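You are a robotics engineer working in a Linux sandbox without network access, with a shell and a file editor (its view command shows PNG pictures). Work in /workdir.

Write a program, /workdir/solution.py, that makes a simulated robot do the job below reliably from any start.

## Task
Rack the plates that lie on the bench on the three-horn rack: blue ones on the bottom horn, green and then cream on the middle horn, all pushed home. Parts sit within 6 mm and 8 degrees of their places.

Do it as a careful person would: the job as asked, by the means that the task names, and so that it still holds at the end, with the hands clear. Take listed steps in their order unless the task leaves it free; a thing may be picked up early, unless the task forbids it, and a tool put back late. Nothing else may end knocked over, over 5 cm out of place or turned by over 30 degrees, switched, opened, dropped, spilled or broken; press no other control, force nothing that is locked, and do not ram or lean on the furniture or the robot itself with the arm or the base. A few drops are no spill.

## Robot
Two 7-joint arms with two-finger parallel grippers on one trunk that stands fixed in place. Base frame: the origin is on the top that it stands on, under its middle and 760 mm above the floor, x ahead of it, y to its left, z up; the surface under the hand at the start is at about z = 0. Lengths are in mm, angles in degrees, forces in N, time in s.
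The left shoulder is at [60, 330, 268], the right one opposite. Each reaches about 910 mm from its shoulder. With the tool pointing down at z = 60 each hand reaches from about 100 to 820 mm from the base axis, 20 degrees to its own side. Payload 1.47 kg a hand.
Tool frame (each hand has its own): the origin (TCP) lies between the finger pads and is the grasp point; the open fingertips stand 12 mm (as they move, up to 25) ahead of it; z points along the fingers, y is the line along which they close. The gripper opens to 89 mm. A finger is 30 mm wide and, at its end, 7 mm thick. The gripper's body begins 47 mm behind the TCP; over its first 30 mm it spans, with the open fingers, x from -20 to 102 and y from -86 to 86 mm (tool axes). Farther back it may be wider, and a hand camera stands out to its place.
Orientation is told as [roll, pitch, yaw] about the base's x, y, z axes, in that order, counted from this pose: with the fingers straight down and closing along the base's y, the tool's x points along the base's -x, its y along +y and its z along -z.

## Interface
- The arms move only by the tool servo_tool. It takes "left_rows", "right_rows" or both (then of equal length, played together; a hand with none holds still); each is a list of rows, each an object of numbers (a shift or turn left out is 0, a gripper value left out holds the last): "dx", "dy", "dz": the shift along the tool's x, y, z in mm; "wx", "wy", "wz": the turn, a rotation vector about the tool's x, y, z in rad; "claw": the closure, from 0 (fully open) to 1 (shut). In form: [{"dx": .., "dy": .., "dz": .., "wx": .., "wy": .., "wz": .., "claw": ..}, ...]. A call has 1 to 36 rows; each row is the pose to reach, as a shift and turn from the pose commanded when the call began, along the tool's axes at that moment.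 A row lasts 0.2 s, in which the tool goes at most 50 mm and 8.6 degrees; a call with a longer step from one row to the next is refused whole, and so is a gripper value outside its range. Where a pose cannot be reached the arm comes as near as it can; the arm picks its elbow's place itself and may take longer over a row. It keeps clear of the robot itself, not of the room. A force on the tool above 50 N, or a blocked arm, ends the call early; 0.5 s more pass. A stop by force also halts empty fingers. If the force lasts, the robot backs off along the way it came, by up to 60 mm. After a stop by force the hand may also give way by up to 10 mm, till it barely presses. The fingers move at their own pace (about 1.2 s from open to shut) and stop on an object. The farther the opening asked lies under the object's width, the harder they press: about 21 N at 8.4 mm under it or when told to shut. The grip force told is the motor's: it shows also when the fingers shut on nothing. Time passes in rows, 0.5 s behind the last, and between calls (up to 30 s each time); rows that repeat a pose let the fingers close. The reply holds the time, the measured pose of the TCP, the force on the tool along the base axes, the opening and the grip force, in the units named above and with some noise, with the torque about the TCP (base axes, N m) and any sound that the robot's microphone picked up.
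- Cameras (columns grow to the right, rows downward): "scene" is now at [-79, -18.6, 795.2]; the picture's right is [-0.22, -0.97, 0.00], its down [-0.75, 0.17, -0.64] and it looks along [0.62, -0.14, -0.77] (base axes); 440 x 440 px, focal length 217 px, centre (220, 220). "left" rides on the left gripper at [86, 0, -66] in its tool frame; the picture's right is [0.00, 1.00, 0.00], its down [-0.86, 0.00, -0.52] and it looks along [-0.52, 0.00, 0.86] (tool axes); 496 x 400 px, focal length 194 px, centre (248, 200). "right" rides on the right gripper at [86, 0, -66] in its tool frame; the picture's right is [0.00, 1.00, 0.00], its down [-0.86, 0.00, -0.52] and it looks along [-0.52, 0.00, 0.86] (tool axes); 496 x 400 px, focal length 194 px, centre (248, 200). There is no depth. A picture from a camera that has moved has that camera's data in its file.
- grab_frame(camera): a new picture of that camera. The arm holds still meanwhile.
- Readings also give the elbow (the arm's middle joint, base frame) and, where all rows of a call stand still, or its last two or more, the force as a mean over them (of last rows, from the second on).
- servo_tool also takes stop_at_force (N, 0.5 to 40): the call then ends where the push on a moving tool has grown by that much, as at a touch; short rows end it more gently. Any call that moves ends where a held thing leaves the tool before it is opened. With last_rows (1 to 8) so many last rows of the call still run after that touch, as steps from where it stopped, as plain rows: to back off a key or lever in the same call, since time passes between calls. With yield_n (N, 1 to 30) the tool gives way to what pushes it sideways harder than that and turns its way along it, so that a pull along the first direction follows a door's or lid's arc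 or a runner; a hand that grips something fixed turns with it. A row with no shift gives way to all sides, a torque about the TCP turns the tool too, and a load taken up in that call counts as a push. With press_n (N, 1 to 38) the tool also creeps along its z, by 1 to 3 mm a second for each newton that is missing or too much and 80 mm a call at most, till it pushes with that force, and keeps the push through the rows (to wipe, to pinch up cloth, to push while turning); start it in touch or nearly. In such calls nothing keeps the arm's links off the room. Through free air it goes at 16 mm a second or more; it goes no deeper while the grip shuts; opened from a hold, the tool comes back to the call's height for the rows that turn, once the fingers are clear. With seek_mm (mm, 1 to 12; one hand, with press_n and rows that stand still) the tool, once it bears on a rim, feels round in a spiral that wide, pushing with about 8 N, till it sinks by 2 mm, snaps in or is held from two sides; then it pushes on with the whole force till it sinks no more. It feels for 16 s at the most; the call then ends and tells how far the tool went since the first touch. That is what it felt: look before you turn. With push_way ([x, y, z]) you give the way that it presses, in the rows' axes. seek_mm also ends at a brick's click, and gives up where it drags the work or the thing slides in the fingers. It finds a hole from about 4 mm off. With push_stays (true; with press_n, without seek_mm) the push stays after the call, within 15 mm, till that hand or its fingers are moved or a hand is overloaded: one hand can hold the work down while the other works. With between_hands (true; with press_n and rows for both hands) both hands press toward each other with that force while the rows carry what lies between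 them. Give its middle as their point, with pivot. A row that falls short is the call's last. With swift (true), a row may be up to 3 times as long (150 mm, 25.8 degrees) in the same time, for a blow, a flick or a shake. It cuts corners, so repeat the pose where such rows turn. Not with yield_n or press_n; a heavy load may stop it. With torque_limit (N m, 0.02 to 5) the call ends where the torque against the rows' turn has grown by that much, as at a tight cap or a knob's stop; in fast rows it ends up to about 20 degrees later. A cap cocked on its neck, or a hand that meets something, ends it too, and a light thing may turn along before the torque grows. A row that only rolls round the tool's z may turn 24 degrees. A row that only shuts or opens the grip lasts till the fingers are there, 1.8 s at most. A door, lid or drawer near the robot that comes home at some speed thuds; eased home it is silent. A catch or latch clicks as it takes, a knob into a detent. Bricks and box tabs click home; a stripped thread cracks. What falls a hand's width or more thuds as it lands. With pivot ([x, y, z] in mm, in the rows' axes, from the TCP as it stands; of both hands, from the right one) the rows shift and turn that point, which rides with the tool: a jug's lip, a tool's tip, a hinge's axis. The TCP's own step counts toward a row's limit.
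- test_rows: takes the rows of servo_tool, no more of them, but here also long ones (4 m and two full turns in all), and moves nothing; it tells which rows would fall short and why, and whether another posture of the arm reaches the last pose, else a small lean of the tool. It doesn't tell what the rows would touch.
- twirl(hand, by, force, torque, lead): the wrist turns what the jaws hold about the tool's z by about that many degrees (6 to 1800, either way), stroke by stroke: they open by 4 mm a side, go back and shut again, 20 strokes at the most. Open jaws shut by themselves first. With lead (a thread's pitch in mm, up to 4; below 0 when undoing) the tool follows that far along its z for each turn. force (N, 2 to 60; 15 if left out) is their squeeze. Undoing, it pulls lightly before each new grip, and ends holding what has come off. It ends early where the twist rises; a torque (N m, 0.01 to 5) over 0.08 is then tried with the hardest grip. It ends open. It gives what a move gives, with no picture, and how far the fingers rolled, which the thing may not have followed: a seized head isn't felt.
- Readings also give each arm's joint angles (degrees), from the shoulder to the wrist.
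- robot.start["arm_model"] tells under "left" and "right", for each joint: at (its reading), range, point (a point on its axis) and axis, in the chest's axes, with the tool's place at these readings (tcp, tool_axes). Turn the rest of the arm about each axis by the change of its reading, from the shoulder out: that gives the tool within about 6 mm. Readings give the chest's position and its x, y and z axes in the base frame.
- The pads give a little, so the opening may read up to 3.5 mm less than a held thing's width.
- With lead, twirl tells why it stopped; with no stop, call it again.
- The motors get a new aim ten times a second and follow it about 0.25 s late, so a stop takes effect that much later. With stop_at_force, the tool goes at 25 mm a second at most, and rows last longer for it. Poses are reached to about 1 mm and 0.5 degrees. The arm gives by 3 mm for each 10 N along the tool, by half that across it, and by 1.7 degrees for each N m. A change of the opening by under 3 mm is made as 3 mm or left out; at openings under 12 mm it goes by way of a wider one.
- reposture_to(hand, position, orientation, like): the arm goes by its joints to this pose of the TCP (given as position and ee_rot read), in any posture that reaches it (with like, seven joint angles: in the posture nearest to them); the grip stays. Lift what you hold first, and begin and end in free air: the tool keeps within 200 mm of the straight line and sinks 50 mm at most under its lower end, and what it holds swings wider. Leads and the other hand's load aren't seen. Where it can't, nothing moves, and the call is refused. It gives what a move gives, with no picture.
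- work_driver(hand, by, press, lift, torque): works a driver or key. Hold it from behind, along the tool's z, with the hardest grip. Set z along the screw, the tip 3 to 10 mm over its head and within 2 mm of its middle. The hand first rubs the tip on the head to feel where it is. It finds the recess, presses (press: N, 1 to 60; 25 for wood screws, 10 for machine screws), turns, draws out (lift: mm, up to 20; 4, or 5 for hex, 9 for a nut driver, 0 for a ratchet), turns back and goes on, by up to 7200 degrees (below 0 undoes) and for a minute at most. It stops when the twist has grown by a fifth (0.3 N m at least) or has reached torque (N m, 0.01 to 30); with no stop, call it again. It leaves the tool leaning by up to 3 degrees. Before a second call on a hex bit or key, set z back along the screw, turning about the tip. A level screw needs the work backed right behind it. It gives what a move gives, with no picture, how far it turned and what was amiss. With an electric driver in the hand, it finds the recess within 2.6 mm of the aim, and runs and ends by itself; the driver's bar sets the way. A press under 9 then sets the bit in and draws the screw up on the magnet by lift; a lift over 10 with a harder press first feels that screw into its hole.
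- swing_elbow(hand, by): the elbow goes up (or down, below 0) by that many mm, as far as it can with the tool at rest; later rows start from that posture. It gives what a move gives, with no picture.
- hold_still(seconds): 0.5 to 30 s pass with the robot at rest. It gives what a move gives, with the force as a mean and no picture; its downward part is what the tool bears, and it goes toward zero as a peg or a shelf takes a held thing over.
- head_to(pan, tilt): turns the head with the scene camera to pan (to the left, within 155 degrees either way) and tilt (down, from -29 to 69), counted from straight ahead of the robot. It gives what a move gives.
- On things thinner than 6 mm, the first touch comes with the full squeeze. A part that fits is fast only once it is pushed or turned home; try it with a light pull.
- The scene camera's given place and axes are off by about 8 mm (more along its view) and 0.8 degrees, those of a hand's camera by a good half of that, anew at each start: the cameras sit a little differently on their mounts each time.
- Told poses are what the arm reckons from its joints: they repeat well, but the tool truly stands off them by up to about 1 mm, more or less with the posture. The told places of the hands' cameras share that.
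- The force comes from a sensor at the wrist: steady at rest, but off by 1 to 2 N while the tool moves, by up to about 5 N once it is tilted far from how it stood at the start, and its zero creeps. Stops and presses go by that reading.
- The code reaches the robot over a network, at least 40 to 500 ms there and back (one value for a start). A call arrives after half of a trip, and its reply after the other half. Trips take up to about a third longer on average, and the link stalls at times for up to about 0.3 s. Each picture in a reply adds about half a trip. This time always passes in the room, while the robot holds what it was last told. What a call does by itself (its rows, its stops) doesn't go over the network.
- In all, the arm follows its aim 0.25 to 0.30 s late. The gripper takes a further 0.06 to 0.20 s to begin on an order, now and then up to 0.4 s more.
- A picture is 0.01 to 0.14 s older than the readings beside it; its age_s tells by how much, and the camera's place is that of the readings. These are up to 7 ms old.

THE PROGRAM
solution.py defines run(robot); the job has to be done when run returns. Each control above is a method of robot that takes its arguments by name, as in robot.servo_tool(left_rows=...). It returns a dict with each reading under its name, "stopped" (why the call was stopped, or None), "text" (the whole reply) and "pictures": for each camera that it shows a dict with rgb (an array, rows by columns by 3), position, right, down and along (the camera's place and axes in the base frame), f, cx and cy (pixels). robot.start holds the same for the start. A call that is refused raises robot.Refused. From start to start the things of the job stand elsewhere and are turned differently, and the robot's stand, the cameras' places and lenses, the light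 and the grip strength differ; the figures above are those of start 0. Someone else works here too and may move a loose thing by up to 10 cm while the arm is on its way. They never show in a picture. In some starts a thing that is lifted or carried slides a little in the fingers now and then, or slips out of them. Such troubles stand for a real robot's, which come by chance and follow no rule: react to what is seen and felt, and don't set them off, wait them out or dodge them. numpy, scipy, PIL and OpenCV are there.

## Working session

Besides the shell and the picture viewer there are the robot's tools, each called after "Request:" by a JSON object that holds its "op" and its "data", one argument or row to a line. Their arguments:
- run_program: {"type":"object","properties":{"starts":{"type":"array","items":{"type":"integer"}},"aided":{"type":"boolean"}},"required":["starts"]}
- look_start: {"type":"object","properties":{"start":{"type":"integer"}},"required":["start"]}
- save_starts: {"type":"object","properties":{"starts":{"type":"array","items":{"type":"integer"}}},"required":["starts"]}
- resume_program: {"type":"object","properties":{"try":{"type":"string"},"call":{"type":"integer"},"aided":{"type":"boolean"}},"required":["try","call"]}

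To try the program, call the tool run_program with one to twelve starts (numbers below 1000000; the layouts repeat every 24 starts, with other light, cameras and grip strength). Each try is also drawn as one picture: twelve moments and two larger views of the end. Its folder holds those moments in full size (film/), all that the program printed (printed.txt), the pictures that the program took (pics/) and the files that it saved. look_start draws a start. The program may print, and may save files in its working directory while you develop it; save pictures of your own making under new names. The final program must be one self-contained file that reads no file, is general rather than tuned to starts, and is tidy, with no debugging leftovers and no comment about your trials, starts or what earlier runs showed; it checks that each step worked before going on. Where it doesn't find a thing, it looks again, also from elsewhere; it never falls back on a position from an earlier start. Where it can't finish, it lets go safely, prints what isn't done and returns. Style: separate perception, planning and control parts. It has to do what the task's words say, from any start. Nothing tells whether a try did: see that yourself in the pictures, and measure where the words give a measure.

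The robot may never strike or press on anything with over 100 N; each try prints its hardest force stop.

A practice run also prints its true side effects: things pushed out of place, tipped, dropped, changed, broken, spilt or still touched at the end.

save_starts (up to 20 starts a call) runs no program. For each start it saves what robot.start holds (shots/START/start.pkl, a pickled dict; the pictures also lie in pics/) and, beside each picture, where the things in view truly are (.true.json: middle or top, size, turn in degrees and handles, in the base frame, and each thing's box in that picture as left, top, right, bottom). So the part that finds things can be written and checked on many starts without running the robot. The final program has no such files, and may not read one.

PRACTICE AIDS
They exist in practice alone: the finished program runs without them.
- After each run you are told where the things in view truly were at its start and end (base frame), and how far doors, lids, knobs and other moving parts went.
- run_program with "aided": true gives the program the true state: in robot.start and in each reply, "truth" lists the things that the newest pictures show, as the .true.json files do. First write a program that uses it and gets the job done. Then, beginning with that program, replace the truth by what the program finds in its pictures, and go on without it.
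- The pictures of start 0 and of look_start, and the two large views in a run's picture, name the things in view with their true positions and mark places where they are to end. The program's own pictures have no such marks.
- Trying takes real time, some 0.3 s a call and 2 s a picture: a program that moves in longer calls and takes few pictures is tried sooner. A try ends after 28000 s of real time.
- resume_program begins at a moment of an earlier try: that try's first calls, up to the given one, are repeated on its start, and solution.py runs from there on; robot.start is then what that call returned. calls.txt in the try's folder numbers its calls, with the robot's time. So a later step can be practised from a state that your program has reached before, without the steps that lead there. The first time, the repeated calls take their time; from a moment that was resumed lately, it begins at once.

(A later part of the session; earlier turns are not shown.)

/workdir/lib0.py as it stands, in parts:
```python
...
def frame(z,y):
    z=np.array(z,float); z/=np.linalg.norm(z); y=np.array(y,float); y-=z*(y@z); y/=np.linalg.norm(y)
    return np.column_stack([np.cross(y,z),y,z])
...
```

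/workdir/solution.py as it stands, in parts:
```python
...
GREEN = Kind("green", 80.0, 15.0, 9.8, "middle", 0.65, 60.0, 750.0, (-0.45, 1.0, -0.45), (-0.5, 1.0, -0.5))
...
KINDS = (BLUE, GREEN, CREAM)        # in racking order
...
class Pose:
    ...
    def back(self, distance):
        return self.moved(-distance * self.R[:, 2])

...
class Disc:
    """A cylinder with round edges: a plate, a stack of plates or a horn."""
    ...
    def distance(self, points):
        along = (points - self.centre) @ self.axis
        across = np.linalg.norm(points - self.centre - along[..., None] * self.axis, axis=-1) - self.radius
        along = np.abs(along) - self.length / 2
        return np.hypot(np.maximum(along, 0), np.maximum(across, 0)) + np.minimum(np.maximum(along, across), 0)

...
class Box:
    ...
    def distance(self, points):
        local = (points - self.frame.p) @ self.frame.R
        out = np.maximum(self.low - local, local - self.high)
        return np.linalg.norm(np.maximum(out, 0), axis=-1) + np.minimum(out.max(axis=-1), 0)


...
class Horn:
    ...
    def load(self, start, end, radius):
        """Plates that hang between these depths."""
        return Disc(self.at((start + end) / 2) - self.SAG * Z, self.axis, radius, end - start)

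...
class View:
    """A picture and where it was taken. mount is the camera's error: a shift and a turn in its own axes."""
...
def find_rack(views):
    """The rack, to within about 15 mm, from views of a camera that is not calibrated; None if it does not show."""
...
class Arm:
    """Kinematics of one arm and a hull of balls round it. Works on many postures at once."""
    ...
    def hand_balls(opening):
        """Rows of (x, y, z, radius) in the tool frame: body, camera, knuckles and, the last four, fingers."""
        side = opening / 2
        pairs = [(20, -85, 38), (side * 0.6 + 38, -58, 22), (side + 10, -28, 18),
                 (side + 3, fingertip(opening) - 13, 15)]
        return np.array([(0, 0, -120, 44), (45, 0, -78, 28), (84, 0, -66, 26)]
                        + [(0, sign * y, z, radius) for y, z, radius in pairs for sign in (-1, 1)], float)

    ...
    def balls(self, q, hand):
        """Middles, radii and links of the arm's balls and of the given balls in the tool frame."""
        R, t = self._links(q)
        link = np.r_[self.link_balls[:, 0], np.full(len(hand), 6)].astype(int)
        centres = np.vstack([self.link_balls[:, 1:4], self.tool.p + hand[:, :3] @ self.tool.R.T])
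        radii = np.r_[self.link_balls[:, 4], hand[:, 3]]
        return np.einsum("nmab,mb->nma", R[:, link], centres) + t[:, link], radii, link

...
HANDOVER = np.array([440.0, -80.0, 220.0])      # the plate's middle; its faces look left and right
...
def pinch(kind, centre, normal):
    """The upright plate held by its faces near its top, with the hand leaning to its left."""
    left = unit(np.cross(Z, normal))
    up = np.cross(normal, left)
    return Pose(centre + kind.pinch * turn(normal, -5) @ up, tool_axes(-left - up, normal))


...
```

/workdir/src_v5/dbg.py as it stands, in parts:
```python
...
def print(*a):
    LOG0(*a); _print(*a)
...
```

View /workdir/m.png

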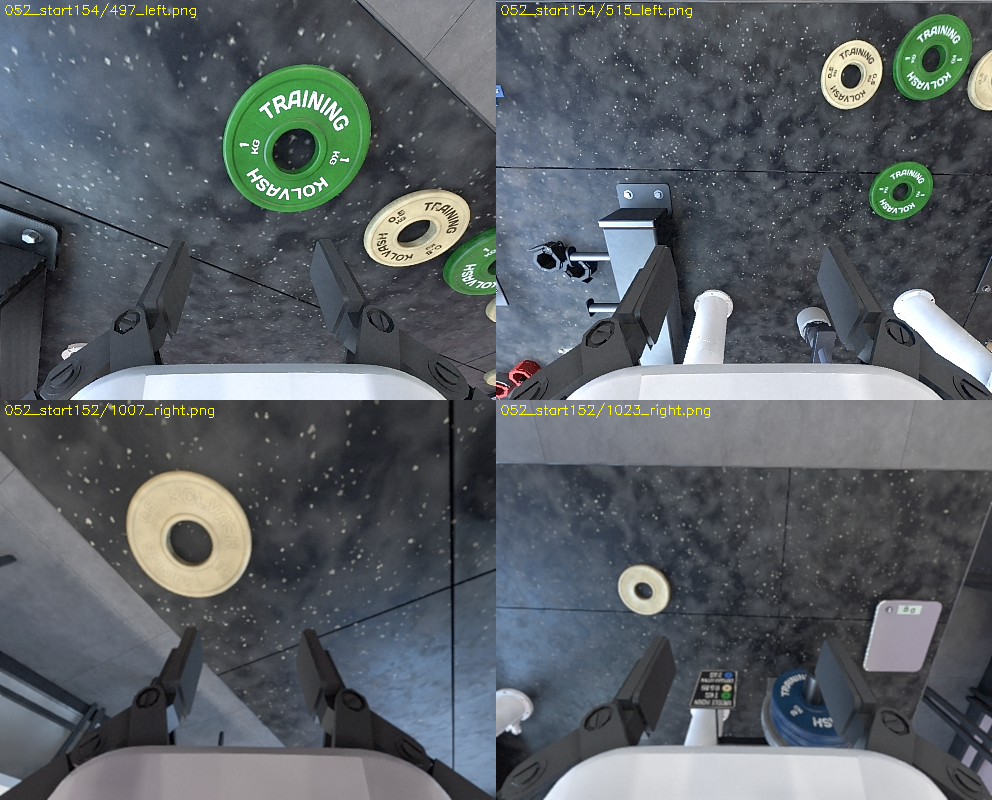

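```bash
cd /workdir && cat > t31.py <<'F'
import pickle,glob,re,json,numpy as np,cv2
from solution import *
st=pickle.load(open('shots/10/start.pkl','rb')); arm=Arm(st,'right')
def gap(a,b,kind,opening=50):
    c,r,_=arm.balls(np.linspace(a,b,30),Arm.hand_balls(opening))
    return (Disc(HANDOVER,Y,kind.radius,kind.thickness).distance(c)-r).min()
q=np.array([-9.8,-34.7,34.5,129.7,-7.8,56.7,-90.0]); print('154 at the end of that hop',gap(q,q,GREEN), 'take.back',pinch(GREEN,HANDOVER,Y).back(110).p)
res=[]
for d in sorted(glob.glob('runs/051*')+glob.glob('runs/046*')+glob.glob('runs/044*')):
    prev=None; on=False; m=[]
    for l in open(d+'/calls.log'):
        h=re.match(r'@@ hover left (\w+)',l)
        if h: kind={k.name:k for k in KINDS}[h.group(1)]; on=True; m.append(999)
        if l.startswith('@@ held') or l.startswith('@@ survey'): on=False
        if l.startswith('  #') and ' r t' in l:
            q=np.array(eval(re.search(r' q(\[.*?\])',l).group(1)),float)
            if on and 'repos' in l: m[-1]=min(m[-1],gap(prev,q,kind))
            prev=q
    res+=m; print(d[5:],np.round(m).astype(int).tolist())
F
python3 t31.py
```

```text
154 at the end of that hop 70.3743441701665 take.back [356.9889095  -80.         357.55342782]
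044_start130 [43, 40, 56, 51, 50, 51, 48, 57, 59, 56, 53]
044_start131 [51, 48, 61, 61, 55, 59, 61, 66, 66, 66, 71]
044_start132 [55, 53, 53, 57, 56, 56, 57, 68, 65, 64, 66]
044_start133 [54, 45, 55, 57, 55, 61, 59, 65, 71, 70, 66]
044_start134 [53, 52, 53, 57, 57, 62, 59, 62, 70, 64, 66]
044_start135 [56, 55, 57, 60, 59, 62, 64, 72, 69, 68, 66]
046_start136 [54, 47, 47, 55, 56, 56, 52, 63, 60, 60, 66]
046_start137 [53, 46, 54, 56, 53, 54, 61, 66, 66, 64, 68]
046_start138 [49, 50, 52, 57, 61, 56, 63, 65, 65, 68, 64]
046_start139 [61, 56, 59, 57, 54, 57, 60, 66, 66, 64, 66]
046_start140 [54, 53, 54, 61, 61, 59, 58, 65, 66, 66, 66]
046_start141 [55, 53, 56, 61, 53, 60, 59, 66, 68, 66, 69]
046_start142 [60, 56, 51, 62, 54, 56, 61, 69, 66, 65, 69]
046_start143 [53, 50, 53, 59, 55, 61, 61, 67, 66, 64, 66]
051_start144 [55, 54, 52, 57, 58, 61, 59, 64, 64, 68, 65]
051_start145 [60, 52, 53, 53, 58, 62, 58, 66, 72, 66, 71]
051_start146 [61, 52, 53, 57, 53, 58, 60, 69, 66, 68, 64]
051_start147 [54, 50, 53, 61, 55, 55, 61, 68, 66, 64, 66]
051_start148 [55, 54, 55, 60, 63, 61, 64, 71, 66, 64, 65]
051_start149 [52, 54, 52, 53, 56, 52, 57, 65, 61, 67, 62]
```

```bash
cd /workdir && cat > t32.py <<'F'
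import pickle,glob,re,json,sys,numpy as np,cv2
from solution import *
def pic(f):
    j=json.load(open(f+'.json')); j['rgb']=cv2.imread(f+'.png')[...,::-1]; return j
d='runs/052_start154/pics/'
print(json.load(open(d+'002_scene.json')).keys())
for a,b in (('002','004'),)+tuple([tuple(sorted(f[-13:-10] for f in glob.glob(d+'*_scene.png'))[3:5])]):
    r=find_rack([View(pic(d+a+'_scene'),np.zeros(6),False),View(pic(d+b+'_scene'),np.zeros(6),False)]); print(a,b,r.frame.p,r.yaw)
print(sorted(f.split('/')[-1] for f in glob.glob(d+'0[4-9]*.png')))
F
python3 t32.py; grep -h "@@ rack" runs/044_start130/calls.log | head -3; grep -n "@@ rack" -B8 runs/044_start130/calls.log | sed -n '10,22p' | cut -c1-150
```

```text
dict_keys(['position', 'right', 'down', 'along', 'f', 'cx', 'cy', 'age_s'])
002 004 [ 436.11210894 -605.75597652    0.        ] -0.0382194673635637
077 079 [ 437.20466404 -607.5129159     0.        ] 0.24955611849105547
['042_right.png', '047_right.png', '052_right.png', '057_right.png', '065_right.png', '077_scene.png', '079_scene.png', '086_left.png', '091_left.png', '096_left.png', '099_left.png']
@@ rack [ 434.7 -602.2    0. ] -0.02 [(True, 132.0), (True, 158.0), (True, 121.0)]
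@@ rack [ 426.4 -600.9    0. ] -0.41 [(True, 132.0), (True, 158.0), (True, 121.0)]
@@ rack [ 428.4 -599.8    0. ] 0.56 [(True, 132.0), (True, 158.0), (True, 121.0)]
58-  #57 repos r t79.2 p[482.9,-549.8,532.5] e[14.4,-46.6,-126.3] F[-0.8,-0.5,-0.2] T[0.04,-0.08,0.07] g88.8/0.0 q[-30,7,31,72,-53,110,-75]  
59-  #58 repos r t81.0 p[509.9,-502.2,637.5] e[-3.8,-81.3,-105.7] F[-0.8,-0.6,-0.9] T[-0.12,0.03,0.09] g88.8/0.2 q[3,19,10,60,-90,123,-98]  
60-  #59 repos r t82.2 p[547.8,-449.2,625.9] e[177.5,-89.0,72.7] F[-0.5,-1.1,-1.2] T[-0.15,0.06,0.02] g88.8/0.0 q[11,29,8,56,-100,127,-98]  
61-  #60 hold_ r t83.4 p[547.6,-449.4,626.6] e[176.5,-89.0,73.6] F[-0.8,-0.6,-0.9] T[-0.13,0.05,0.08] g88.8/0.1 q[11,29,8,56,-100,127,-98]  
62-  #61 grab_frame {'camera': 'right'}
63:@@ rack [ 426.4 -600.9    0. ] -0.41 [(True, 132.0), (True, 158.0), (True, 121.0)]
--
73-  #71 hold_ r t95.6 p[545.5,-568.3,472.0] e[0.4,-71.2,-126.0] F[-0.6,-0.2,-0.8] T[-0.08,0.03,0.06] g88.8/0.2 q[0,37,-3,50,-68,123,-81]  
74-  #72 grab_frame {'camera': 'right'}
75-  #73 repos r t97.3 p[542.5,-595.7,252.4] e[-0.2,-61.2,-125.1] F[-0.9,0.0,-0.5] T[-0.03,-0.04,0.09] g88.8/0.0 q[4,34,-16,82,-45,95,-58]  
76-  #74 hold_ r t98.5 p[542.7,-595.5,252.3] e[-0.2,-61.0,-125.0] F[-0.8,-0.2,-0.3] T[-0.02,-0.04,0.08] g88.8/0.0 q[4,34,-15,82,-45,95,-58]  
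77-  #75 grab_frame {'camera': 'right'}
78-  #76 repos r t100.1 p[481.5,-517.3,252.9] e[0.0,-61.2,-120.5] F[-0.4,-0.1,-0.4] T[-0.03,-0.02,0.02] g88.8/0.0 q[11,18,-12,105,-47,95,-49]  
```

```bash
cd /workdir && ls && cmp solution.py sol_052_final.py && wc -l src/*.py && cat build.sh && grep -n "top_sightings" -r src/*.py
```

```text
ana.py
build.sh
buildx.sh
calls.log
carve.py
colstat.py
dev.py
e1.py
e2.py
e3.py
e4.py
e5.py
endpics.py
geo.py
kin.py
lib0.py
m.png
mont.py
moved.py
nud.py
pics
roll.py
runs
shots
sol_037_dev.py
sol_052_final.py
solution.py
src
src_v1
src_v2
src_v3
src_v4
src_v5
start0
t1.py
t10.py
t11.py
t12.py
t13.py
t14.py
t15.py
t16.py
t17.py
t18.py
t19.py
t2.py
t20.py
t21.py
t22.py
t23.py
t24.py
t25.py
t26.py
t27.py
t28.py
t29.py
t3.py
t30.py
t31.py
t32.py
t4.py
t5.py
t6.py
t7.py
t8.py
t9.py
tilt.py
  261 src/a_base.py
  117 src/b_rack.py
  160 src/b_sight.py
  256 src/c_plan.py
  246 src/c_ways.py
  133 src/d_body.py
   31 src/dbg.py
  529 src/e_job.py
   12 src/expgeo.py
    1 src/model0.py
   33 src/x_aided.py
   28 src/x_ajob.py
   20 src/x_carve.py
   31 src/x_dev.py
   19 src/x_exp.py
   46 src/x_fault.py
    5 src/x_loc.py
    1 src/x_p.py
   35 src/x_prep.py
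   17 src/x_tol.py
 1981 total
cd /workdir; P="src/a_base.py src/b_sight.py src/b_rack.py src/c_plan.py src/c_ways.py src/d_body.py src/e_job.py"
python3 - $P <<'F'
import sys
open('solution.py','w').write('\n\n\n'.join(open(p).read().strip('\n') for p in sys.argv[1:])+'\n')
F
[ -n "$1" ] && { echo >> solution.py; cat src/dbg.py >> solution.py; for x in "$@"; do cat src/$x.py >> solution.py; done; }
python3 -c "import ast;ast.parse(open('solution.py').read())"
src/c_ways.py:47:def top_sightings(rack):
src/e_job.py:76:        for sightings, reaches, spare in ((top_sightings, (20, 14, 9, 5, 3), 4), (horn_sightings, (6, 3, 2), 0)):
```

```bash
cd /workdir && cat src/c_ways.py
```

```text
# ======================================================================================
# Planning: the tool's ways
# ======================================================================================

HANDOVER = np.array([440.0, -80.0, 220.0])      # the plate's middle; its faces look left and right
ASIDE = np.array([430.0, -230.0, 270.0])        # where the right hand hides nothing of the rack's top
HOVER = 130.0
FERRY_HEIGHT = 45.0
PUSH_OPENING = 62.0
PUSH_POINT = np.array([-15.0, 0.0, fingertip(PUSH_OPENING)])      # between the fingertips' leading corners
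PUSH_SLANT = {"bottom": (52, 37), "middle": (58, 58)}      # at the tip and at the post; clear of sign and horns
STANDOFF = 45.0                                 # from the horn's tip to a held plate, while that is measured


def from_above(x, y, z, bearing, lean=0.0):
    """The tool pointing down with its camera toward the bearing, and leaning that way."""
    out = level(bearing)
    return Pose(np.array([x, y, z], float), tool_axes(-Z + np.tan(np.radians(lean)) * out, np.cross(out, Z)))


LOOKOUT = {"left": from_above(510, 230, 420, 0, 13), "right": from_above(530, -440, 420, 0, 13)}
CALIBRATION_POSES = {
    "left": [from_above(560, 130, 200, 70), from_above(560, -60, 170, -10), from_above(560, -20, 260, -90),
             from_above(470, 60, 150, -140, -15)],
    "right": [from_above(600, -280, 200, 70), from_above(600, -400, 170, -10), from_above(600, -360, 260, -90),
              from_above(560, -200, 150, -140, -15)]}
SEARCH_POSES = {"left": [from_above(480, 220, 420, 90, 13), from_above(480, -40, 420, -90, 13)],
                "right": [from_above(520, -380, 420, 90, 13), from_above(600, -620, 420, -90, 13)]}


def looking(eye, aim):
    """The pose that puts the camera there, with this direction a little above the fingers in its picture."""
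    R = tool_axes(aim, np.cross(Z, aim)) @ turn(Y, 14)
    return Pose(eye - R @ CAMERA, R)


FAR_SIGHTINGS = [looking(np.array([330.0, 80.0, 700.0]), level(-100)),
                 looking(np.array([420.0, -40.0, 660.0]), level(-105))]


def sighting(horn, bearing, height, glance, distance=215.0):
    """A pose that shows the horn's tip, given the camera's bearing off the horn, its height angle and side-glance."""
    out = turn(Z, bearing) @ turn(horn.left, -height) @ unit(horn.axis * [1, 1, 0])
    return looking(horn.at(15) + distance * out, turn(Z, glance) @ -out)


def top_sightings(rack):
    """Shows the yellow plates, from far enough off for a rack whose place is known only roughly."""
    return [sighting(rack.horns["top"], 55, -15, 15, 270)]


def horn_sightings(rack):
    middle, bottom = rack.horns["middle"], rack.horns["bottom"]
    return [sighting(middle, 85, 5, 0), sighting(middle, 60, -30, 10), sighting(middle, 30, 5, 25),
            sighting(bottom, 25, 15, 30), sighting(bottom, 55, 15, 5)]


def stack_sightings(kind, horn):
    angles = {"bottom": [(55, 15, 5), (25, 15, 30)], "middle": [(85, 5, 0), (30, 5, 25)]}
    return [sighting(horn, *each) for each in angles[kind.horn]]


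def ring_width(kind):
    return kind.radius - PAD_IN_HOLE


def ring_opening(kind):
    return min(FULL_OPENING, ring_width(kind) + 16)


def ring_grip(plate, bearing, flip):
    """One finger in the hole, the other on the rim at this bearing, their tips just over the bench."""
    out = level(bearing)
    middle = (plate.kind.radius + PAD_IN_HOLE) / 2
    height = fingertip(ring_width(plate.kind)) + 1.5
    return Pose(np.array([*plate.xy, height]) + middle * out, tool_axes(-Z, flip * out))


def over(grip):
    """Where the camera sees the whole plate before the grip."""
    return grip.back(HOVER).moved(-30 * grip.R[:, 0])


def presenting(kind, flip):
    """The ring grip once the plate stands upright at the handover, held from below."""
    flat = Plate(kind, np.zeros(2))
    grip, upright = ring_grip(flat, 90, flip), turn(X, -90)
    return Pose(HANDOVER + upright @ (grip.p - flat.centre), upright @ grip.R)


def lifting_way(plate, bearing, flip):
    """Over the plate, grip, lift, carry it flat, stand it upright and draw back."""
    grip, upright = ring_grip(plate, bearing, flip), presenting(plate.kind, flip)
    flat = ring_grip(Plate(plate.kind, HANDOVER[:2] + [20, 40]), 90, flip).moved(80 * Z)
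    return [over(grip), grip, grip.moved(70 * Z), flat, upright, upright.back(90)]


def free_bearings(plate, others, room):
    """The bearings at which the outer finger has room beside the rim."""
    bearings = []
    for bearing in np.arange(0, 360, 30):
        out = level(bearing)
        finger = [plate.centre + (plate.kind.radius + a) * out + b * np.cross(Z, out)
                  for a in (6, 22) for b in (-15, 0, 15)]
        gaps = [np.linalg.norm((finger - other.centre)[:, :2], axis=1).min() - other.kind.radius for other in others]
        if min(gaps + [room.distance(np.array(finger)).min()]) > 5:
            bearings.append(bearing)
    return bearings


def pinch(kind, centre, normal):
    """The upright plate held by its faces near its top, with the hand leaning to its left."""
    left = unit(np.cross(Z, normal))
    up = np.cross(normal, left)
    return Pose(centre + kind.pinch * turn(normal, -5) @ up, tool_axes(-left - up, normal))


def pinched_middle(kind):
    """Where that pinch has the plate's middle, in the tool frame."""
    tool = pinch(kind, np.zeros(3), X)
    return -tool.p @ tool.R


def threading_depth(horn):
    return min(32.0, horn.seat - 36)


class Aim:
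    """A belief about where across a horn, to its left and up, a plate's hole passes over the tip."""

    PLAY = 1.5              # between the hole and the horn
    LIKELIEST = (0.0, -1.1)
    STEP = 0.25
    OFFSETS = np.stack(np.meshgrid(*[np.arange(-7, 7.1, STEP)] * 2), axis=-1)

    def __init__(self):
        self.prior = (1 + np.sum((self.OFFSETS - self.LIKELIEST) ** 2, axis=-1) / 3) ** -2.5
        self.belief = self.prior

    def best(self):
        chance = gaussian_filter(self.belief, 0.9 / self.STEP)
        return self.OFFSETS[np.unravel_index(chance.argmax(), chance.shape)]

    def learn(self, offset, passed):
        """Takes in how an attempt went. The next plate will sit a little differently in the fingers."""
        chance = 0.9 / (1 + np.exp((np.linalg.norm(self.OFFSETS - offset, axis=-1) - self.PLAY) / 0.3))
        self.belief = self.belief * (chance if passed else 1 - chance)
        if passed:
            self.belief = gaussian_filter(self.belief / self.belief.max(), 0.5 / self.STEP) + 0.05 * self.prior


def hanging_way(kind, horn):
    """Up to the presented plate, pinch, carry it round the sign, thread it on and draw back."""
    take, on = pinch(kind, HANDOVER, Y), pinch(kind, horn.at(threading_depth(horn)), horn.axis)
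    lane = horn.at(-125) + 200 * horn.left
    lane[2] = max(lane[2], HANDOVER[2])
    return [take.back(110), take, pinch(kind, lane, horn.axis), pinch(kind, horn.at(-90), horn.axis),
            pinch(kind, horn.at(-STANDOFF), horn.axis), on, on.back(80), on.back(80).moved(70 * horn.axis)]


def pushing(kind, horn, depth):
    """The fingers astride the horn with their tips at this depth, the hand coming from its upper left."""
    across = turn(horn.axis, -np.interp(depth, [5, 105], PUSH_SLANT[kind.horn])) @ horn.up
    R = tool_axes(-across - 0.35 * horn.axis, np.cross(horn.axis, across))
    return Pose(horn.at(depth) + 10 * across - R @ PUSH_POINT, R)


def skew_of(tool, horn):
    """The roll, in radians, that would set both fingertips equally deep along the horn."""
    return (tool.R[:, 1] @ horn.axis) / (tool.R[:, 0] @ horn.axis)


def squaring_roll(tool, horn):
    """A roll toward where the fingertips set a plate square on the horn."""
    excess = skew_of(tool, horn) - horn.skew
    return 0.6 * excess if abs(excess) > np.radians(0.1) else 0.0


def pushing_way(kind, horn):
    """Before the horn, astride its tip, and on to where the plate is home."""
    return [pushing(kind, horn, depth) for depth in (-45, 5, horn.seat - kind.thickness)]


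def crowding(plate, others, room, a, b):
    """How little room the plate and the hand over it have on straight tracks from a to b; 0 if enough."""
    points = a[..., None, :] + np.linspace(0, 1, 20)[:, None] * (b - a)[..., None, :]

    def off_room(z):
        return room.distance(np.concatenate([points, np.full_like(points[..., :1], z)], axis=-1))

    gaps = [np.linalg.norm(points - other.xy, axis=-1) - other.kind.radius for other in others]
    gap = np.min(gaps + [off_room(10), off_room(70)], axis=0) - plate.kind.radius
    headroom = np.min([off_room(z) for z in (110, 170, 240, 380)], axis=0)
    return 0.1 * np.maximum(0, 20 - gap) + 0.3 * np.maximum(0, -gap) + np.maximum(0, 12 - 0.1 * headroom)


def ferrying_track(plate, others, room, shoulders):
    """Points over the bench, clear of other plates if it can be, that lead to a free place that both hands reach."""
    def grid(xs, ys):
        return np.stack(np.meshgrid(xs, ys), axis=-1).reshape(-1, 2)

    def cost(a, b):
        return np.linalg.norm(b - a, axis=-1) * (1 + crowding(plate, others, room, a, b).mean(axis=-1))

    goals = grid(np.arange(440, 591, 25), np.arange(-160, 181, 30))
    reaches = np.linalg.norm(goals[:, None] - shoulders[:, :2], axis=2)
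    goals = goals[(reaches < min(plate.kind.reach - 25, 640)).all(axis=1)
                  & (np.linalg.norm(goals - plate.xy, axis=1) > 40)]
    bends = grid(np.arange(440, 701, 35), np.arange(-760, 241, 50))
    total = (cost(plate.xy, bends)[:, None] + cost(bends[:, None], goals[None])
             + 1000 * crowding(plate, others, room, goals, goals)[:, 0]
             + 0.5 * np.linalg.norm(goals - HANDOVER[:2], axis=1))
    bend, goal = np.unravel_index(total.argmin(), total.shape)
    return [plate.xy, bends[bend], goals[goal]]


def wrist_side(xy, shoulder, rack):
    """Where the wrist likes to be beside this spot: toward the shoulder if it is far, away from the horns if near."""
    inward = shoulder - [*xy, shoulder[2]]
    far = np.clip((np.linalg.norm(inward) - 640) / 150, 0, 1)
    near_horns = np.clip((300 - np.linalg.norm(xy - rack.frame.p[:2])) / 120, 0, 1)
    return far * unit(inward) + near_horns * rack.frame.R @ [0.8, 0.6, 0]


def ferrying_way(kind, track, bearing, flip, shoulder, rack):
    """Over the plate, grip, carry it low along the track, set it down and rise."""
    bearings = np.unwrap([bearing_of(xy - shoulder[:2]) for xy in track], period=360)
    grips = [ring_grip(Plate(kind, xy), bearing + turned, flip) for xy, turned in zip(track, bearings - bearings[0])]
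    hover = over(grips[0]).moved(45 * wrist_side(track[0], shoulder, rack))
    return [hover, grips[0].moved(32 * Z), grips[0], *(grip.moved(FERRY_HEIGHT * Z) for grip in grips),
            grips[-1], grips[-1].moved(90 * Z)]


def dragging_way(plate, others, room, shoulder, rack, swerve, lean, flip):
    """Over the plate, the shut fingers down into its hole, draw it to a handier spot and rise.

    The fingers rise a little while they draw, since they would wedge the plate against the bench otherwise."""
    side = wrist_side(plate.xy, shoulder, rack)
    side = unit(side + 0.1 * level(bearing_of(shoulder[:2] - plate.xy)))
    swerves = np.arange(-swerve, swerve + 1, 15)
    goals = np.array([plate.xy + 70 * level(bearing)[:2] for bearing in bearing_of(side) + swerves])
    goal = goals[np.argmin(crowding(plate, others, room, plate.xy, goals).mean(axis=1) + np.abs(swerves) / 100)]
    R = tool_axes(-np.tan(np.radians(lean)) * side - Z, flip * side)
    hook = Pose(np.array([*plate.xy, 2.5 + 7 * abs(R[2, 1])]) - fingertip(0) * R[:, 2], R)
    drawn = hook.moved([*(goal - plate.xy), 5])
    return [over(hook), hook, drawn, drawn.back(70)]
```

```bash
cd /workdir && cat src/e_job.py
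```

```text
# ======================================================================================
# Control: looking round
# ======================================================================================


class Scout:
    """Takes the cameras to where they see, and keeps their mounts and the rack's place."""

    HEIGHT_NOISE = 7.0      # a plate that seems to lie higher lies on another; one that seems lower is misread

    def __init__(self, body):
        self.body = body
        self.mounts = {camera: np.zeros(6) for camera in ("left", "right", "scene")}
        self.rack = None

    def view(self, camera, above_fingers=True):
        return View(self.body.picture(camera), self.mounts[camera], above_fingers and camera != "scene")

    def views_from(self, hand, poses):
        """Views from those of these poses that the hand can reach."""
        views = []
        for pose in poses:
            with suppress(OutOfReach):
                self.body.approach(hand, [[pose]])
                self.body.rest()
                views.append(self.view(hand))
        return views

    def park(self):
        """Takes both hands, open, to their lookouts over the bench."""
        for hand in OTHER:
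            if not self.body.pose(hand).is_at(LOOKOUT[hand]):
                self.body.approach(hand, [[LOOKOUT[hand]]])
            if self.body.opening(hand) < 25:
                self.body.grip(hand, FULL_OPENING)

    def set_rack(self, rack, spare=0.0):
        self.rack, self.body.room = rack, Room(rack, spare)

    def head_views(self, pan):
        views = []
        for tilt in (25, 55):
            self.body.turn_head(pan, tilt)
            views.append(self.view("scene"))
        return views

    def stand_aside(self):
        """Takes the arms out of the cameras' way. The right hand feels its way, or stays if the rack may be in it."""
        self.body.approach("left", [[LOOKOUT["left"]]])
        now = self.body.pose("right")
        if now.p[1] > LOOKOUT["right"].p[1] - 100:
            self.body.feel("right", [Pose(ASIDE, now.R)], 6)

    def rough_views(self):
        """Sets of views in which to seek the rack: by the head, and then by the left hand."""
        yield self.head_views(-60)
        self.stand_aside()
        yield from map(self.head_views, (-60, -85, -35))
        for pose in FAR_SIGHTINGS:
            yield from ([view] for view in self.views_from("left", [pose]))

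    def locate_rack(self):
        rack = next(filter(None, map(find_rack, self.rough_views())), None)
        if rack is None:
            raise Setback("the rack is not to be seen")
        self.set_rack(rack, spare=12)

    def calibrate_hands(self):
        for hand in OTHER:
            views = self.views_from(hand, CALIBRATION_POSES[hand] + [LOOKOUT[hand]])
            for leeway in (25.0, 3.0):
                self.mounts[hand][:] = calibrate(views, leeway)

    def measure_rack(self):
        views = []
        for sightings, reaches, spare in ((top_sightings, (20, 14, 9, 5, 3), 4), (horn_sightings, (6, 3, 2), 0)):
            new = self.views_from("right", sightings(self.rack))
            if not new:
                raise Setback("the right hand cannot look at the rack")
            views += new
            rack, agreement = fit_rack(views, self.rack, reaches, CALIBRATED_MOUNT)
            if agreement < 0.45:
                raise Setback("the rack does not show where it was thought to stand")
            self.set_rack(rack, spare)

    def prepare(self):
        self.locate_rack()
        self.park()
        self.calibrate_hands()
        self.measure_rack()

    def survey(self, thorough=False):
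        """The plates on the bench, each as the nearest camera sees it."""
        self.park()
        views = [self.view(hand) for hand in OTHER]
        if thorough:
            for hand in OTHER:
                views += self.views_from(hand, SEARCH_POSES[hand])
                self.park()
        seen = [(np.linalg.norm(plate.centre - view.eye().p), plate) for view in views for plate in find_plates(view)]
        plates = []
        for _, plate in sorted(seen, key=lambda item: item[0]):
            if not any(plate.is_near(known, 40) for known in plates):
                plates.append(plate)
        return plates

    def offset_of(self, plate, hand):
        """Looks from close by how far the plate lies from where it was thought to be, and whether it lies flat."""
        same = [seen for seen in find_plates(self.view(hand)) if seen.is_near(plate, 20)]
        if not same:
            raise Setback(f"the {plate.kind.name} plate is not where it was")
        seen = same[0]
        if seen.lift < -self.HEIGHT_NOISE:
            return np.zeros(3), False
        return np.r_[seen.xy - plate.xy, seen.lift if seen.lift > self.HEIGHT_NOISE else 0.0], True

    def plate_in_hand(self, kind):
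        """Looks where the middle of the pinched plate is, in the right tool's frame."""
        self.body.rest()
        tool = self.body.pose("right")
        centre = find_held_plate(self.view("right", above_fingers=False), kind, tool.point(pinched_middle(kind)),
                                 tool.R[:, 1])
        if centre is None:
            raise Setback("the plate does not show between the fingers")
        return (centre - tool.p) @ tool.R

    def sees_home(self, kind):
        """Looks whether the outermost plate on its horn, which is of this kind, sits at its place."""
        horn = self.rack.horns[kind.horn]
        for pose in stack_sightings(kind, horn):
            for view in self.views_from("right", [pose]):
                depth = find_stack_face(view, kind, horn)
                if depth is not None:
                    return depth > horn.seat - 2.5
        return False


# ======================================================================================
# Control: handling one plate
# ======================================================================================


@dataclass
class Hold:
    """What a hand holds, and the poses through which it has come with it."""
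    kind: Kind
    by_ring: bool
    trail: list

    @property
    def width(self):
        return ring_width(self.kind) if self.by_ring else self.kind.thickness


class Hands:
    """The steps that take a plate from the bench to its place, and back if they fail."""

    PAD_GIVE = 0.4          # of the fingertips on a plate that bears

    def __init__(self, body, scout):
        self.body, self.scout = body, scout
        self.holds = {}
        self.engaged = set()        # hands whose fingers are at a plate
        self.presented = []         # the left hand's last trail to the handover
        self.aims = {kind.horn: Aim() for kind in KINDS}

    # ---- holding and carrying

    def holding(self, hand):
        hold = self.holds.get(hand)
        if hold and not -4.5 < self.body.opening(hand) - hold.width < 3.0:
            del self.holds[hand]
        return self.holds.get(hand)

    def check_hold(self, hand):
        if not self.holding(hand):
            raise Setback(f"the {hand} hand does not hold the plate")

    def seize(self, hand, kind, by_ring, pose, speed):
        """Slides the open fingers to this pose and shuts them on the plate."""
        self.engaged.add(hand)
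        if self.body.feel(hand, [pose], 5.5, speed):
            raise Setback(f"a finger of the {hand} hand met something")
        self.body.grip(hand, 0)
        self.holds[hand] = Hold(kind, by_ring, [pose])
        self.check_hold(hand)

    def withdraw(self, hand, distance=80.0):
        """Lets go of what is between the fingers and backs them out."""
        body = self.body
        if body.opening(hand) > 3 and body.squeezing(hand):
            body.grip(hand, body.opening(hand) + 18)
        self.holds.pop(hand, None)
        clear = body.pose(hand).back(distance)
        if not any(body.glide(hand, [clear], 80) for _ in range(3)):
            raise Setback(f"the {hand} hand does not come free")
        self.engaged.discard(hand)

    def move(self, hand, pose, speed):
        """Takes the held plate to this pose, and goes on if it only slides in the fingers."""
        body = self.body
        for _ in range(3):
            arrived = body.glide(hand, [pose], speed)
            if not arrived:
                body.rest(1.0)
            self.check_hold(hand)
            if arrived and np.linalg.norm(body.pose(hand).p - pose.p) < 20:
                return
        raise Setback(f"the {hand} hand does not get the plate where it is to go")

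    def carry(self, hand, way, speed):
        for pose in way:
            self.move(hand, pose, speed)
            self.holds[hand].trail.append(pose)

    def carry_back(self, hand):
        """Takes the held plate back along its trail, all but the last stretch; returns where it was gripped."""
        trail = self.holds[hand].trail
        while len(trail) > 1:
            self.move(hand, trail[-1], 100)
            trail.pop()
        return trail[0]

    def lower(self, hand, grip):
        """Lowers a plate held by its ring until it rests; tells whether that may be on the bench.

        It rests early where it has slid down in the fingers."""
        self.body.feel(hand, [grip], self.holds[hand].kind.weight + 14, 20)
        return self.body.pose(hand).p[2] < grip.p[2] + 17

    # ---- from the bench

    def check_reach(self, hand, plate):
        if np.linalg.norm(plate.xy - self.body.arms[hand].shoulder[:2]) > plate.kind.reach:
            raise OutOfReach("the plate is too far to be lifted")

    def lift(self, hand, plate, grip, lifted):
        """From over the plate: looks where just it lies, grips its ring and lifts it."""
        self.body.grip(hand, ring_opening(plate.kind))
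        offset, flat = self.scout.offset_of(plate, hand)
        if not flat:
            raise Setback(f"the {plate.kind.name} plate does not lie flat")
        self.body.glide(hand, [grip.moved(offset + 32 * Z)])
        self.seize(hand, plate.kind, True, grip.moved(offset), 15)
        self.carry(hand, [lifted.moved(offset)], 80)

    def nearest(self, plate):
        return min(OTHER, key=lambda hand: np.linalg.norm(self.body.arms[hand].shoulder[:2] - plate.xy))

    def drag(self, plate, others, swerve):
        """Draws the plate a little way by its hole, at most swerve degrees off the handiest way."""
        body, hand = self.body, self.nearest(plate)
        body.grip(hand, 0)
        _, hook, drawn, _ = body.approach(hand, [
            dragging_way(plate, others, body.room, body.arms[hand].shoulder, self.scout.rack, swerve, lean, flip)
            for lean in (5, 15, 25, 35) for flip in (1, -1)])
        offset, _ = self.scout.offset_of(plate, hand)
        body.glide(hand, [hook.moved(offset + 42 * Z)])
        self.engaged.add(hand)
        if body.feel(hand, [hook.moved(offset)], 5.5, 15):
            offset[2] = body.pose(hand).p[2] - hook.p[2]
        body.feel(hand, [drawn.moved(offset)], plate.kind.weight + 15, 15)
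        self.withdraw(hand, 70)

    def ferry(self, plate, others):
        """Carries the plate to where the left hand can lift it, or first makes room there."""
        body, hand = self.body, self.nearest(plate)
        self.check_reach(hand, plate)
        track = ferrying_track(plate, others, body.room, np.array([arm.shoulder for arm in body.arms.values()]))
        landed = Plate(plate.kind, track[-1])
        blocker = next((other for other in others if landed.gap_to(other) < 3), None)
        if blocker:
            self.drag(blocker, [landed, plate, *(other for other in others if other is not blocker)], swerve=180)
            return
        _, _, grip, lifted, *carried, down, _ = body.approach(hand, [
            ferrying_way(plate.kind, track, bearing, flip, body.arms[hand].shoulder, self.scout.rack)
            for bearing in free_bearings(plate, others, body.room) for flip in (1, -1)])
        self.lift(hand, plate, grip, lifted)
        self.carry(hand, carried, 150)
        if not self.lower(hand, down):
            raise Setback("the plate came down on something")
        self.withdraw(hand, 90)

    def bring_nearer(self, plate, others):
        try:
            self.ferry(plate, others)
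        except OutOfReach:
            self.drag(plate, others, swerve=75)

    def present(self, plate, others):
        """The left hand lifts the plate and stands it upright."""
        body = self.body
        self.check_reach("left", plate)
        _, grip, lifted, flat, upright, _ = body.approach("left", [
            lifting_way(plate, bearing, flip)
            for bearing in free_bearings(plate, others, body.room) for flip in (1, -1)])
        self.lift("left", plate, grip, lifted)
        self.carry("left", [flat], 150)
        self.carry("left", [upright], 120)
        self.presented = self.holds["left"].trail

    # ---- to the horn

    def hang(self, kind, horn):
        """The right hand pinches the presented plate, takes it over and hangs it on the horn."""
        body = self.body
        body.grip("right", 50)
        _, take, *carried = body.approach("right", [hanging_way(kind, horn)], hand_margin=-10)[:5]
        self.check_hold("left")
        body.glide("right", [take.back(80)])
        self.seize("right", kind, False, take, 25)
        self.withdraw("left", 90)
        self.carry("right", carried, 130)
        self.thread(kind, horn)
        self.withdraw("right")
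        body.glide("right", [body.pose("right").moved(70 * horn.axis)], 100)

    def thread(self, kind, horn):
        """Threads the pinched plate on the horn; where it catches on the tip, it tries again a little aside."""
        body, aim, R = self.body, self.aims[kind.horn], pinch(kind, horn.tip, horn.axis).R

        def with_middle_at(depth):
            return Pose(horn.at(depth) + offset @ [horn.left, horn.up] - R @ held, R)

        offset, held = aim.best(), self.scout.plate_in_hand(kind)
        for _ in range(24):
            self.move("right", with_middle_at(-kind.thickness / 2 - 12), 50)
            held = self.scout.plate_in_hand(kind)
            self.move("right", with_middle_at(-kind.thickness / 2 - 6), 30)
            body.feel("right", [with_middle_at(threading_depth(horn))], 10, 12)
            self.check_hold("right")
            depth = horn.depth_of(body.pose("right").point(held))
            aim.learn(offset, passed=depth > 0)
            if depth > kind.thickness / 2 + 6:
                return
            self.move("right", with_middle_at(-kind.thickness / 2 - 6), 30)
            offset = aim.best()
        raise Setback("the plate does not go on the horn")

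    def push(self, kind, horn, depth, slack, limit):
        """Pushes the plate's face to this depth, at the last with light taps that also set it square.

        It ends early where the plate bears within slack of that, or jams with the limit's force before. Returns the
        depth reached and the greatest load."""
        body = self.body
        if abs(body.opening("right") - PUSH_OPENING) > 3:
            body.grip("right", PUSH_OPENING)
        body.room.solids.append(horn.load(15, horn.seat, kind.radius))
        before, astride, _ = body.approach("right", [pushing_way(kind, horn)], hand_margin=-np.inf)
        body.glide("right", [before])
        body.rest()
        idle, reached, most = body.force("right"), 0.0, 0.0
        body.feel("right", [astride], 10)
        body.feel("right", [pushing(kind, horn, depth - slack - 2)], 0.7 * kind.weight + 10)
        for _ in range(80):
            tool, load = body.pose("right"), (body.force("right") - idle) @ horn.axis
            reached, most = max(reached, horn.depth_of(tool.point(PUSH_POINT))), max(most, load)
            short = depth - reached
            if short < 0.2 or load > (0.7 * kind.weight + 8 if short < slack else limit):
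                break
            if not body.tap("right", -horn.axis, np.clip(0.5 * short - 0.3, 0.12, 2.0), squaring_roll(tool, horn)):
                reached, most = reached - 2, limit      # it may have sprung back
                break
        if horn.bare and short < slack:
            horn.skew = skew_of(tool, horn)
        body.glide("right", [astride, before], 120)
        return reached, most

    def push_home(self, kind, horn):
        """Pushes the plate along the horn; tells whether it came home.

        The first plate on a horn goes on until it bears, which tells where and how the others belong."""
        home = horn.seat - kind.thickness - kind.play
        aim, slack, tolerance = (home + 9, 14.0, 12.0) if horn.bare else (home, 1.5, 1.5)
        greatest = 0.0
        for limit in (0.7 * kind.weight + 14, 38, 38):
            reached, load = persist(lambda: self.push(kind, horn, aim, slack, limit))
            greatest = max(greatest, load)
            if reached > aim - tolerance:
                break
        if greatest < 0.25 * kind.weight:
            raise Setback("the plate is not on the horn")
        arrived = reached > aim - tolerance
        horn.seat = home if arrived and not horn.bare else reached - self.PAD_GIVE
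        horn.bare = False
        self.scout.set_rack(self.scout.rack)
        return arrived

    # ---- back to the bench

    def hand_back(self):
        """The right hand brings its plate back to the handover, where the left takes it by its ring again."""
        kind = self.holds["right"].kind
        if not self.holding("left"):
            if "left" in self.engaged:
                self.withdraw("left", 60)
            self.body.grip("left", ring_opening(kind))
            self.move("right", self.carry_back("right"), 100)
            held = pinched_middle(kind)
            with suppress(Setback):
                held = self.scout.plate_in_hand(kind)
            grip = self.presented[-1].moved(self.body.pose("right").point(held) - HANDOVER)
            self.body.glide("left", [grip.back(60)], 80)
            self.seize("left", kind, True, grip, 25)
            self.holds["left"].trail = self.presented
        self.withdraw("right", 110)

    def clear(self):
        """Lays down what the hands hold where it was taken from, and backs the fingers out."""
        self.body.rest(1.0)
        if self.holding("right") and not self.holds["right"].by_ring:
            self.hand_back()
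        for hand in ("right", "left"):
            if self.holding(hand):
                self.lower(hand, self.carry_back(hand))
            if hand in self.engaged:
                self.withdraw(hand)

    def let_go(self):
        """Lowers whatever is still held until something bears it, and opens the hand."""
        for hand in OTHER:
            if self.holding(hand):
                now = self.body.pose(hand)
                self.body.feel(hand, [now.moved(-now.p[2] * Z)], self.holds[hand].kind.weight + 6)
                self.withdraw(hand)


# ======================================================================================
# The job
# ======================================================================================


class Job:
    """Racks the plates kind by kind, and keeps count."""

    ROUNDS = 70             # of looking and moving a plate
    TRIES = 4               # at a plate that lies in one place

    def __init__(self, robot):
        self.body = Body(robot)
        self.scout = Scout(self.body)
        self.hands = Hands(self.body, self.scout)
        self.plates, self.tried, self.faults = [], [], []
        self.racked, self.total = dict.fromkeys(KINDS, 0), dict.fromkeys(KINDS, 0)

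    def lying(self, kind):
        return [plate for plate in self.plates if plate.kind is kind]

    def survey(self, thorough=False):
        self.plates = persist(lambda: self.scout.survey(thorough))
        for kind in KINDS:
            self.total[kind] = max(self.total[kind], self.racked[kind] + len(self.lying(kind)))

    def tries_at(self, plate):
        return sum(plate.is_near(tried, 25) for tried in self.tried)

    def next_plate(self, kind):
        """The handiest plate of this kind that is still worth a try, or None."""
        self.survey()
        if not self.lying(kind):
            self.survey(thorough=True)
        shoulder = self.body.arms["left"].shoulder[:2]
        return min((plate for plate in self.lying(kind) if self.tries_at(plate) < self.TRIES), default=None,
                   key=lambda plate: (self.tries_at(plate) // 2, np.linalg.norm(plate.xy - shoulder)))

    def advance(self, plate):
        """Racks the plate, or first draws it free or brings it nearer if the left hand cannot lift it where it lies."""
        kind, horn = plate.kind, self.scout.rack.horns[plate.kind.horn]
        others = [other for other in self.plates if other is not plate]
        overlaps = any(plate.gap_to(other) < -10 for other in others)
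        if self.tries_at(plate) == (0 if overlaps else 2):
            self.hands.drag(plate, others, swerve=180)
            self.tried.append(plate)
            return
        try:
            self.hands.present(plate, others)
        except OutOfReach:
            self.hands.bring_nearer(plate, others)
            return
        self.hands.hang(kind, horn)
        if not self.hands.push_home(kind, horn):
            self.faults.append(f"a {kind.name} plate is on its horn but not home")
        self.racked[kind] += 1

    def inspect(self, kind):
        """Looks whether the plates of this kind have stayed home, and pushes them once more if not."""
        horn = self.scout.rack.horns[kind.horn]
        if not self.scout.sees_home(kind):
            with suppress(Setback):
                self.hands.push(kind, horn, horn.seat, 1.5, 38)
            self.scout.set_rack(self.scout.rack)
            if not self.scout.sees_home(kind):
                self.faults.append(f"the {kind.name} plates are not seen to be home")

    def work(self):
        persist(self.scout.prepare)
        rounds = iter(range(self.ROUNDS))
        for kind in KINDS:
            if any(self.lying(earlier) for earlier in KINDS[:KINDS.index(kind)] if earlier.horn == kind.horn):
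                raise Setback(f"the {kind.name} plates have to wait for those that go on before them")
            for _, plate in zip(rounds, iter(lambda: self.next_plate(kind), None)):
                try:
                    self.advance(plate)
                except Setback as setback:
                    print(f"Starting over: {setback}.")
                    self.tried.append(plate)
                    persist(self.hands.clear)
            if self.racked[kind]:
                persist(lambda: self.inspect(kind))

    def finish(self):
        """Leaves the hands empty and clear, and tells what is done and what is not."""
        for step in (self.hands.clear, self.hands.let_go, self.scout.park):
            with suppress(Setback):
                step()
        self.faults += [f"{self.total[kind] - self.racked[kind]} of the {kind.name} plates not racked"
                        for kind in KINDS if self.racked[kind] < self.total[kind]]
        self.faults += [f"no {kind.name} plate was racked" for kind in KINDS if not self.total[kind]]
        counts = ", ".join(f"{self.racked[kind]} {kind.name}" for kind in KINDS)
        print(f"Racked {counts}." + "".join(f"\nNot done: {fault}." for fault in self.faults))


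def run(robot):
    job = Job(robot)
    try:
        job.work()
    except (Setback, robot.Refused, ValueError) as trouble:
        job.faults.append(str(trouble))
    job.finish()
```

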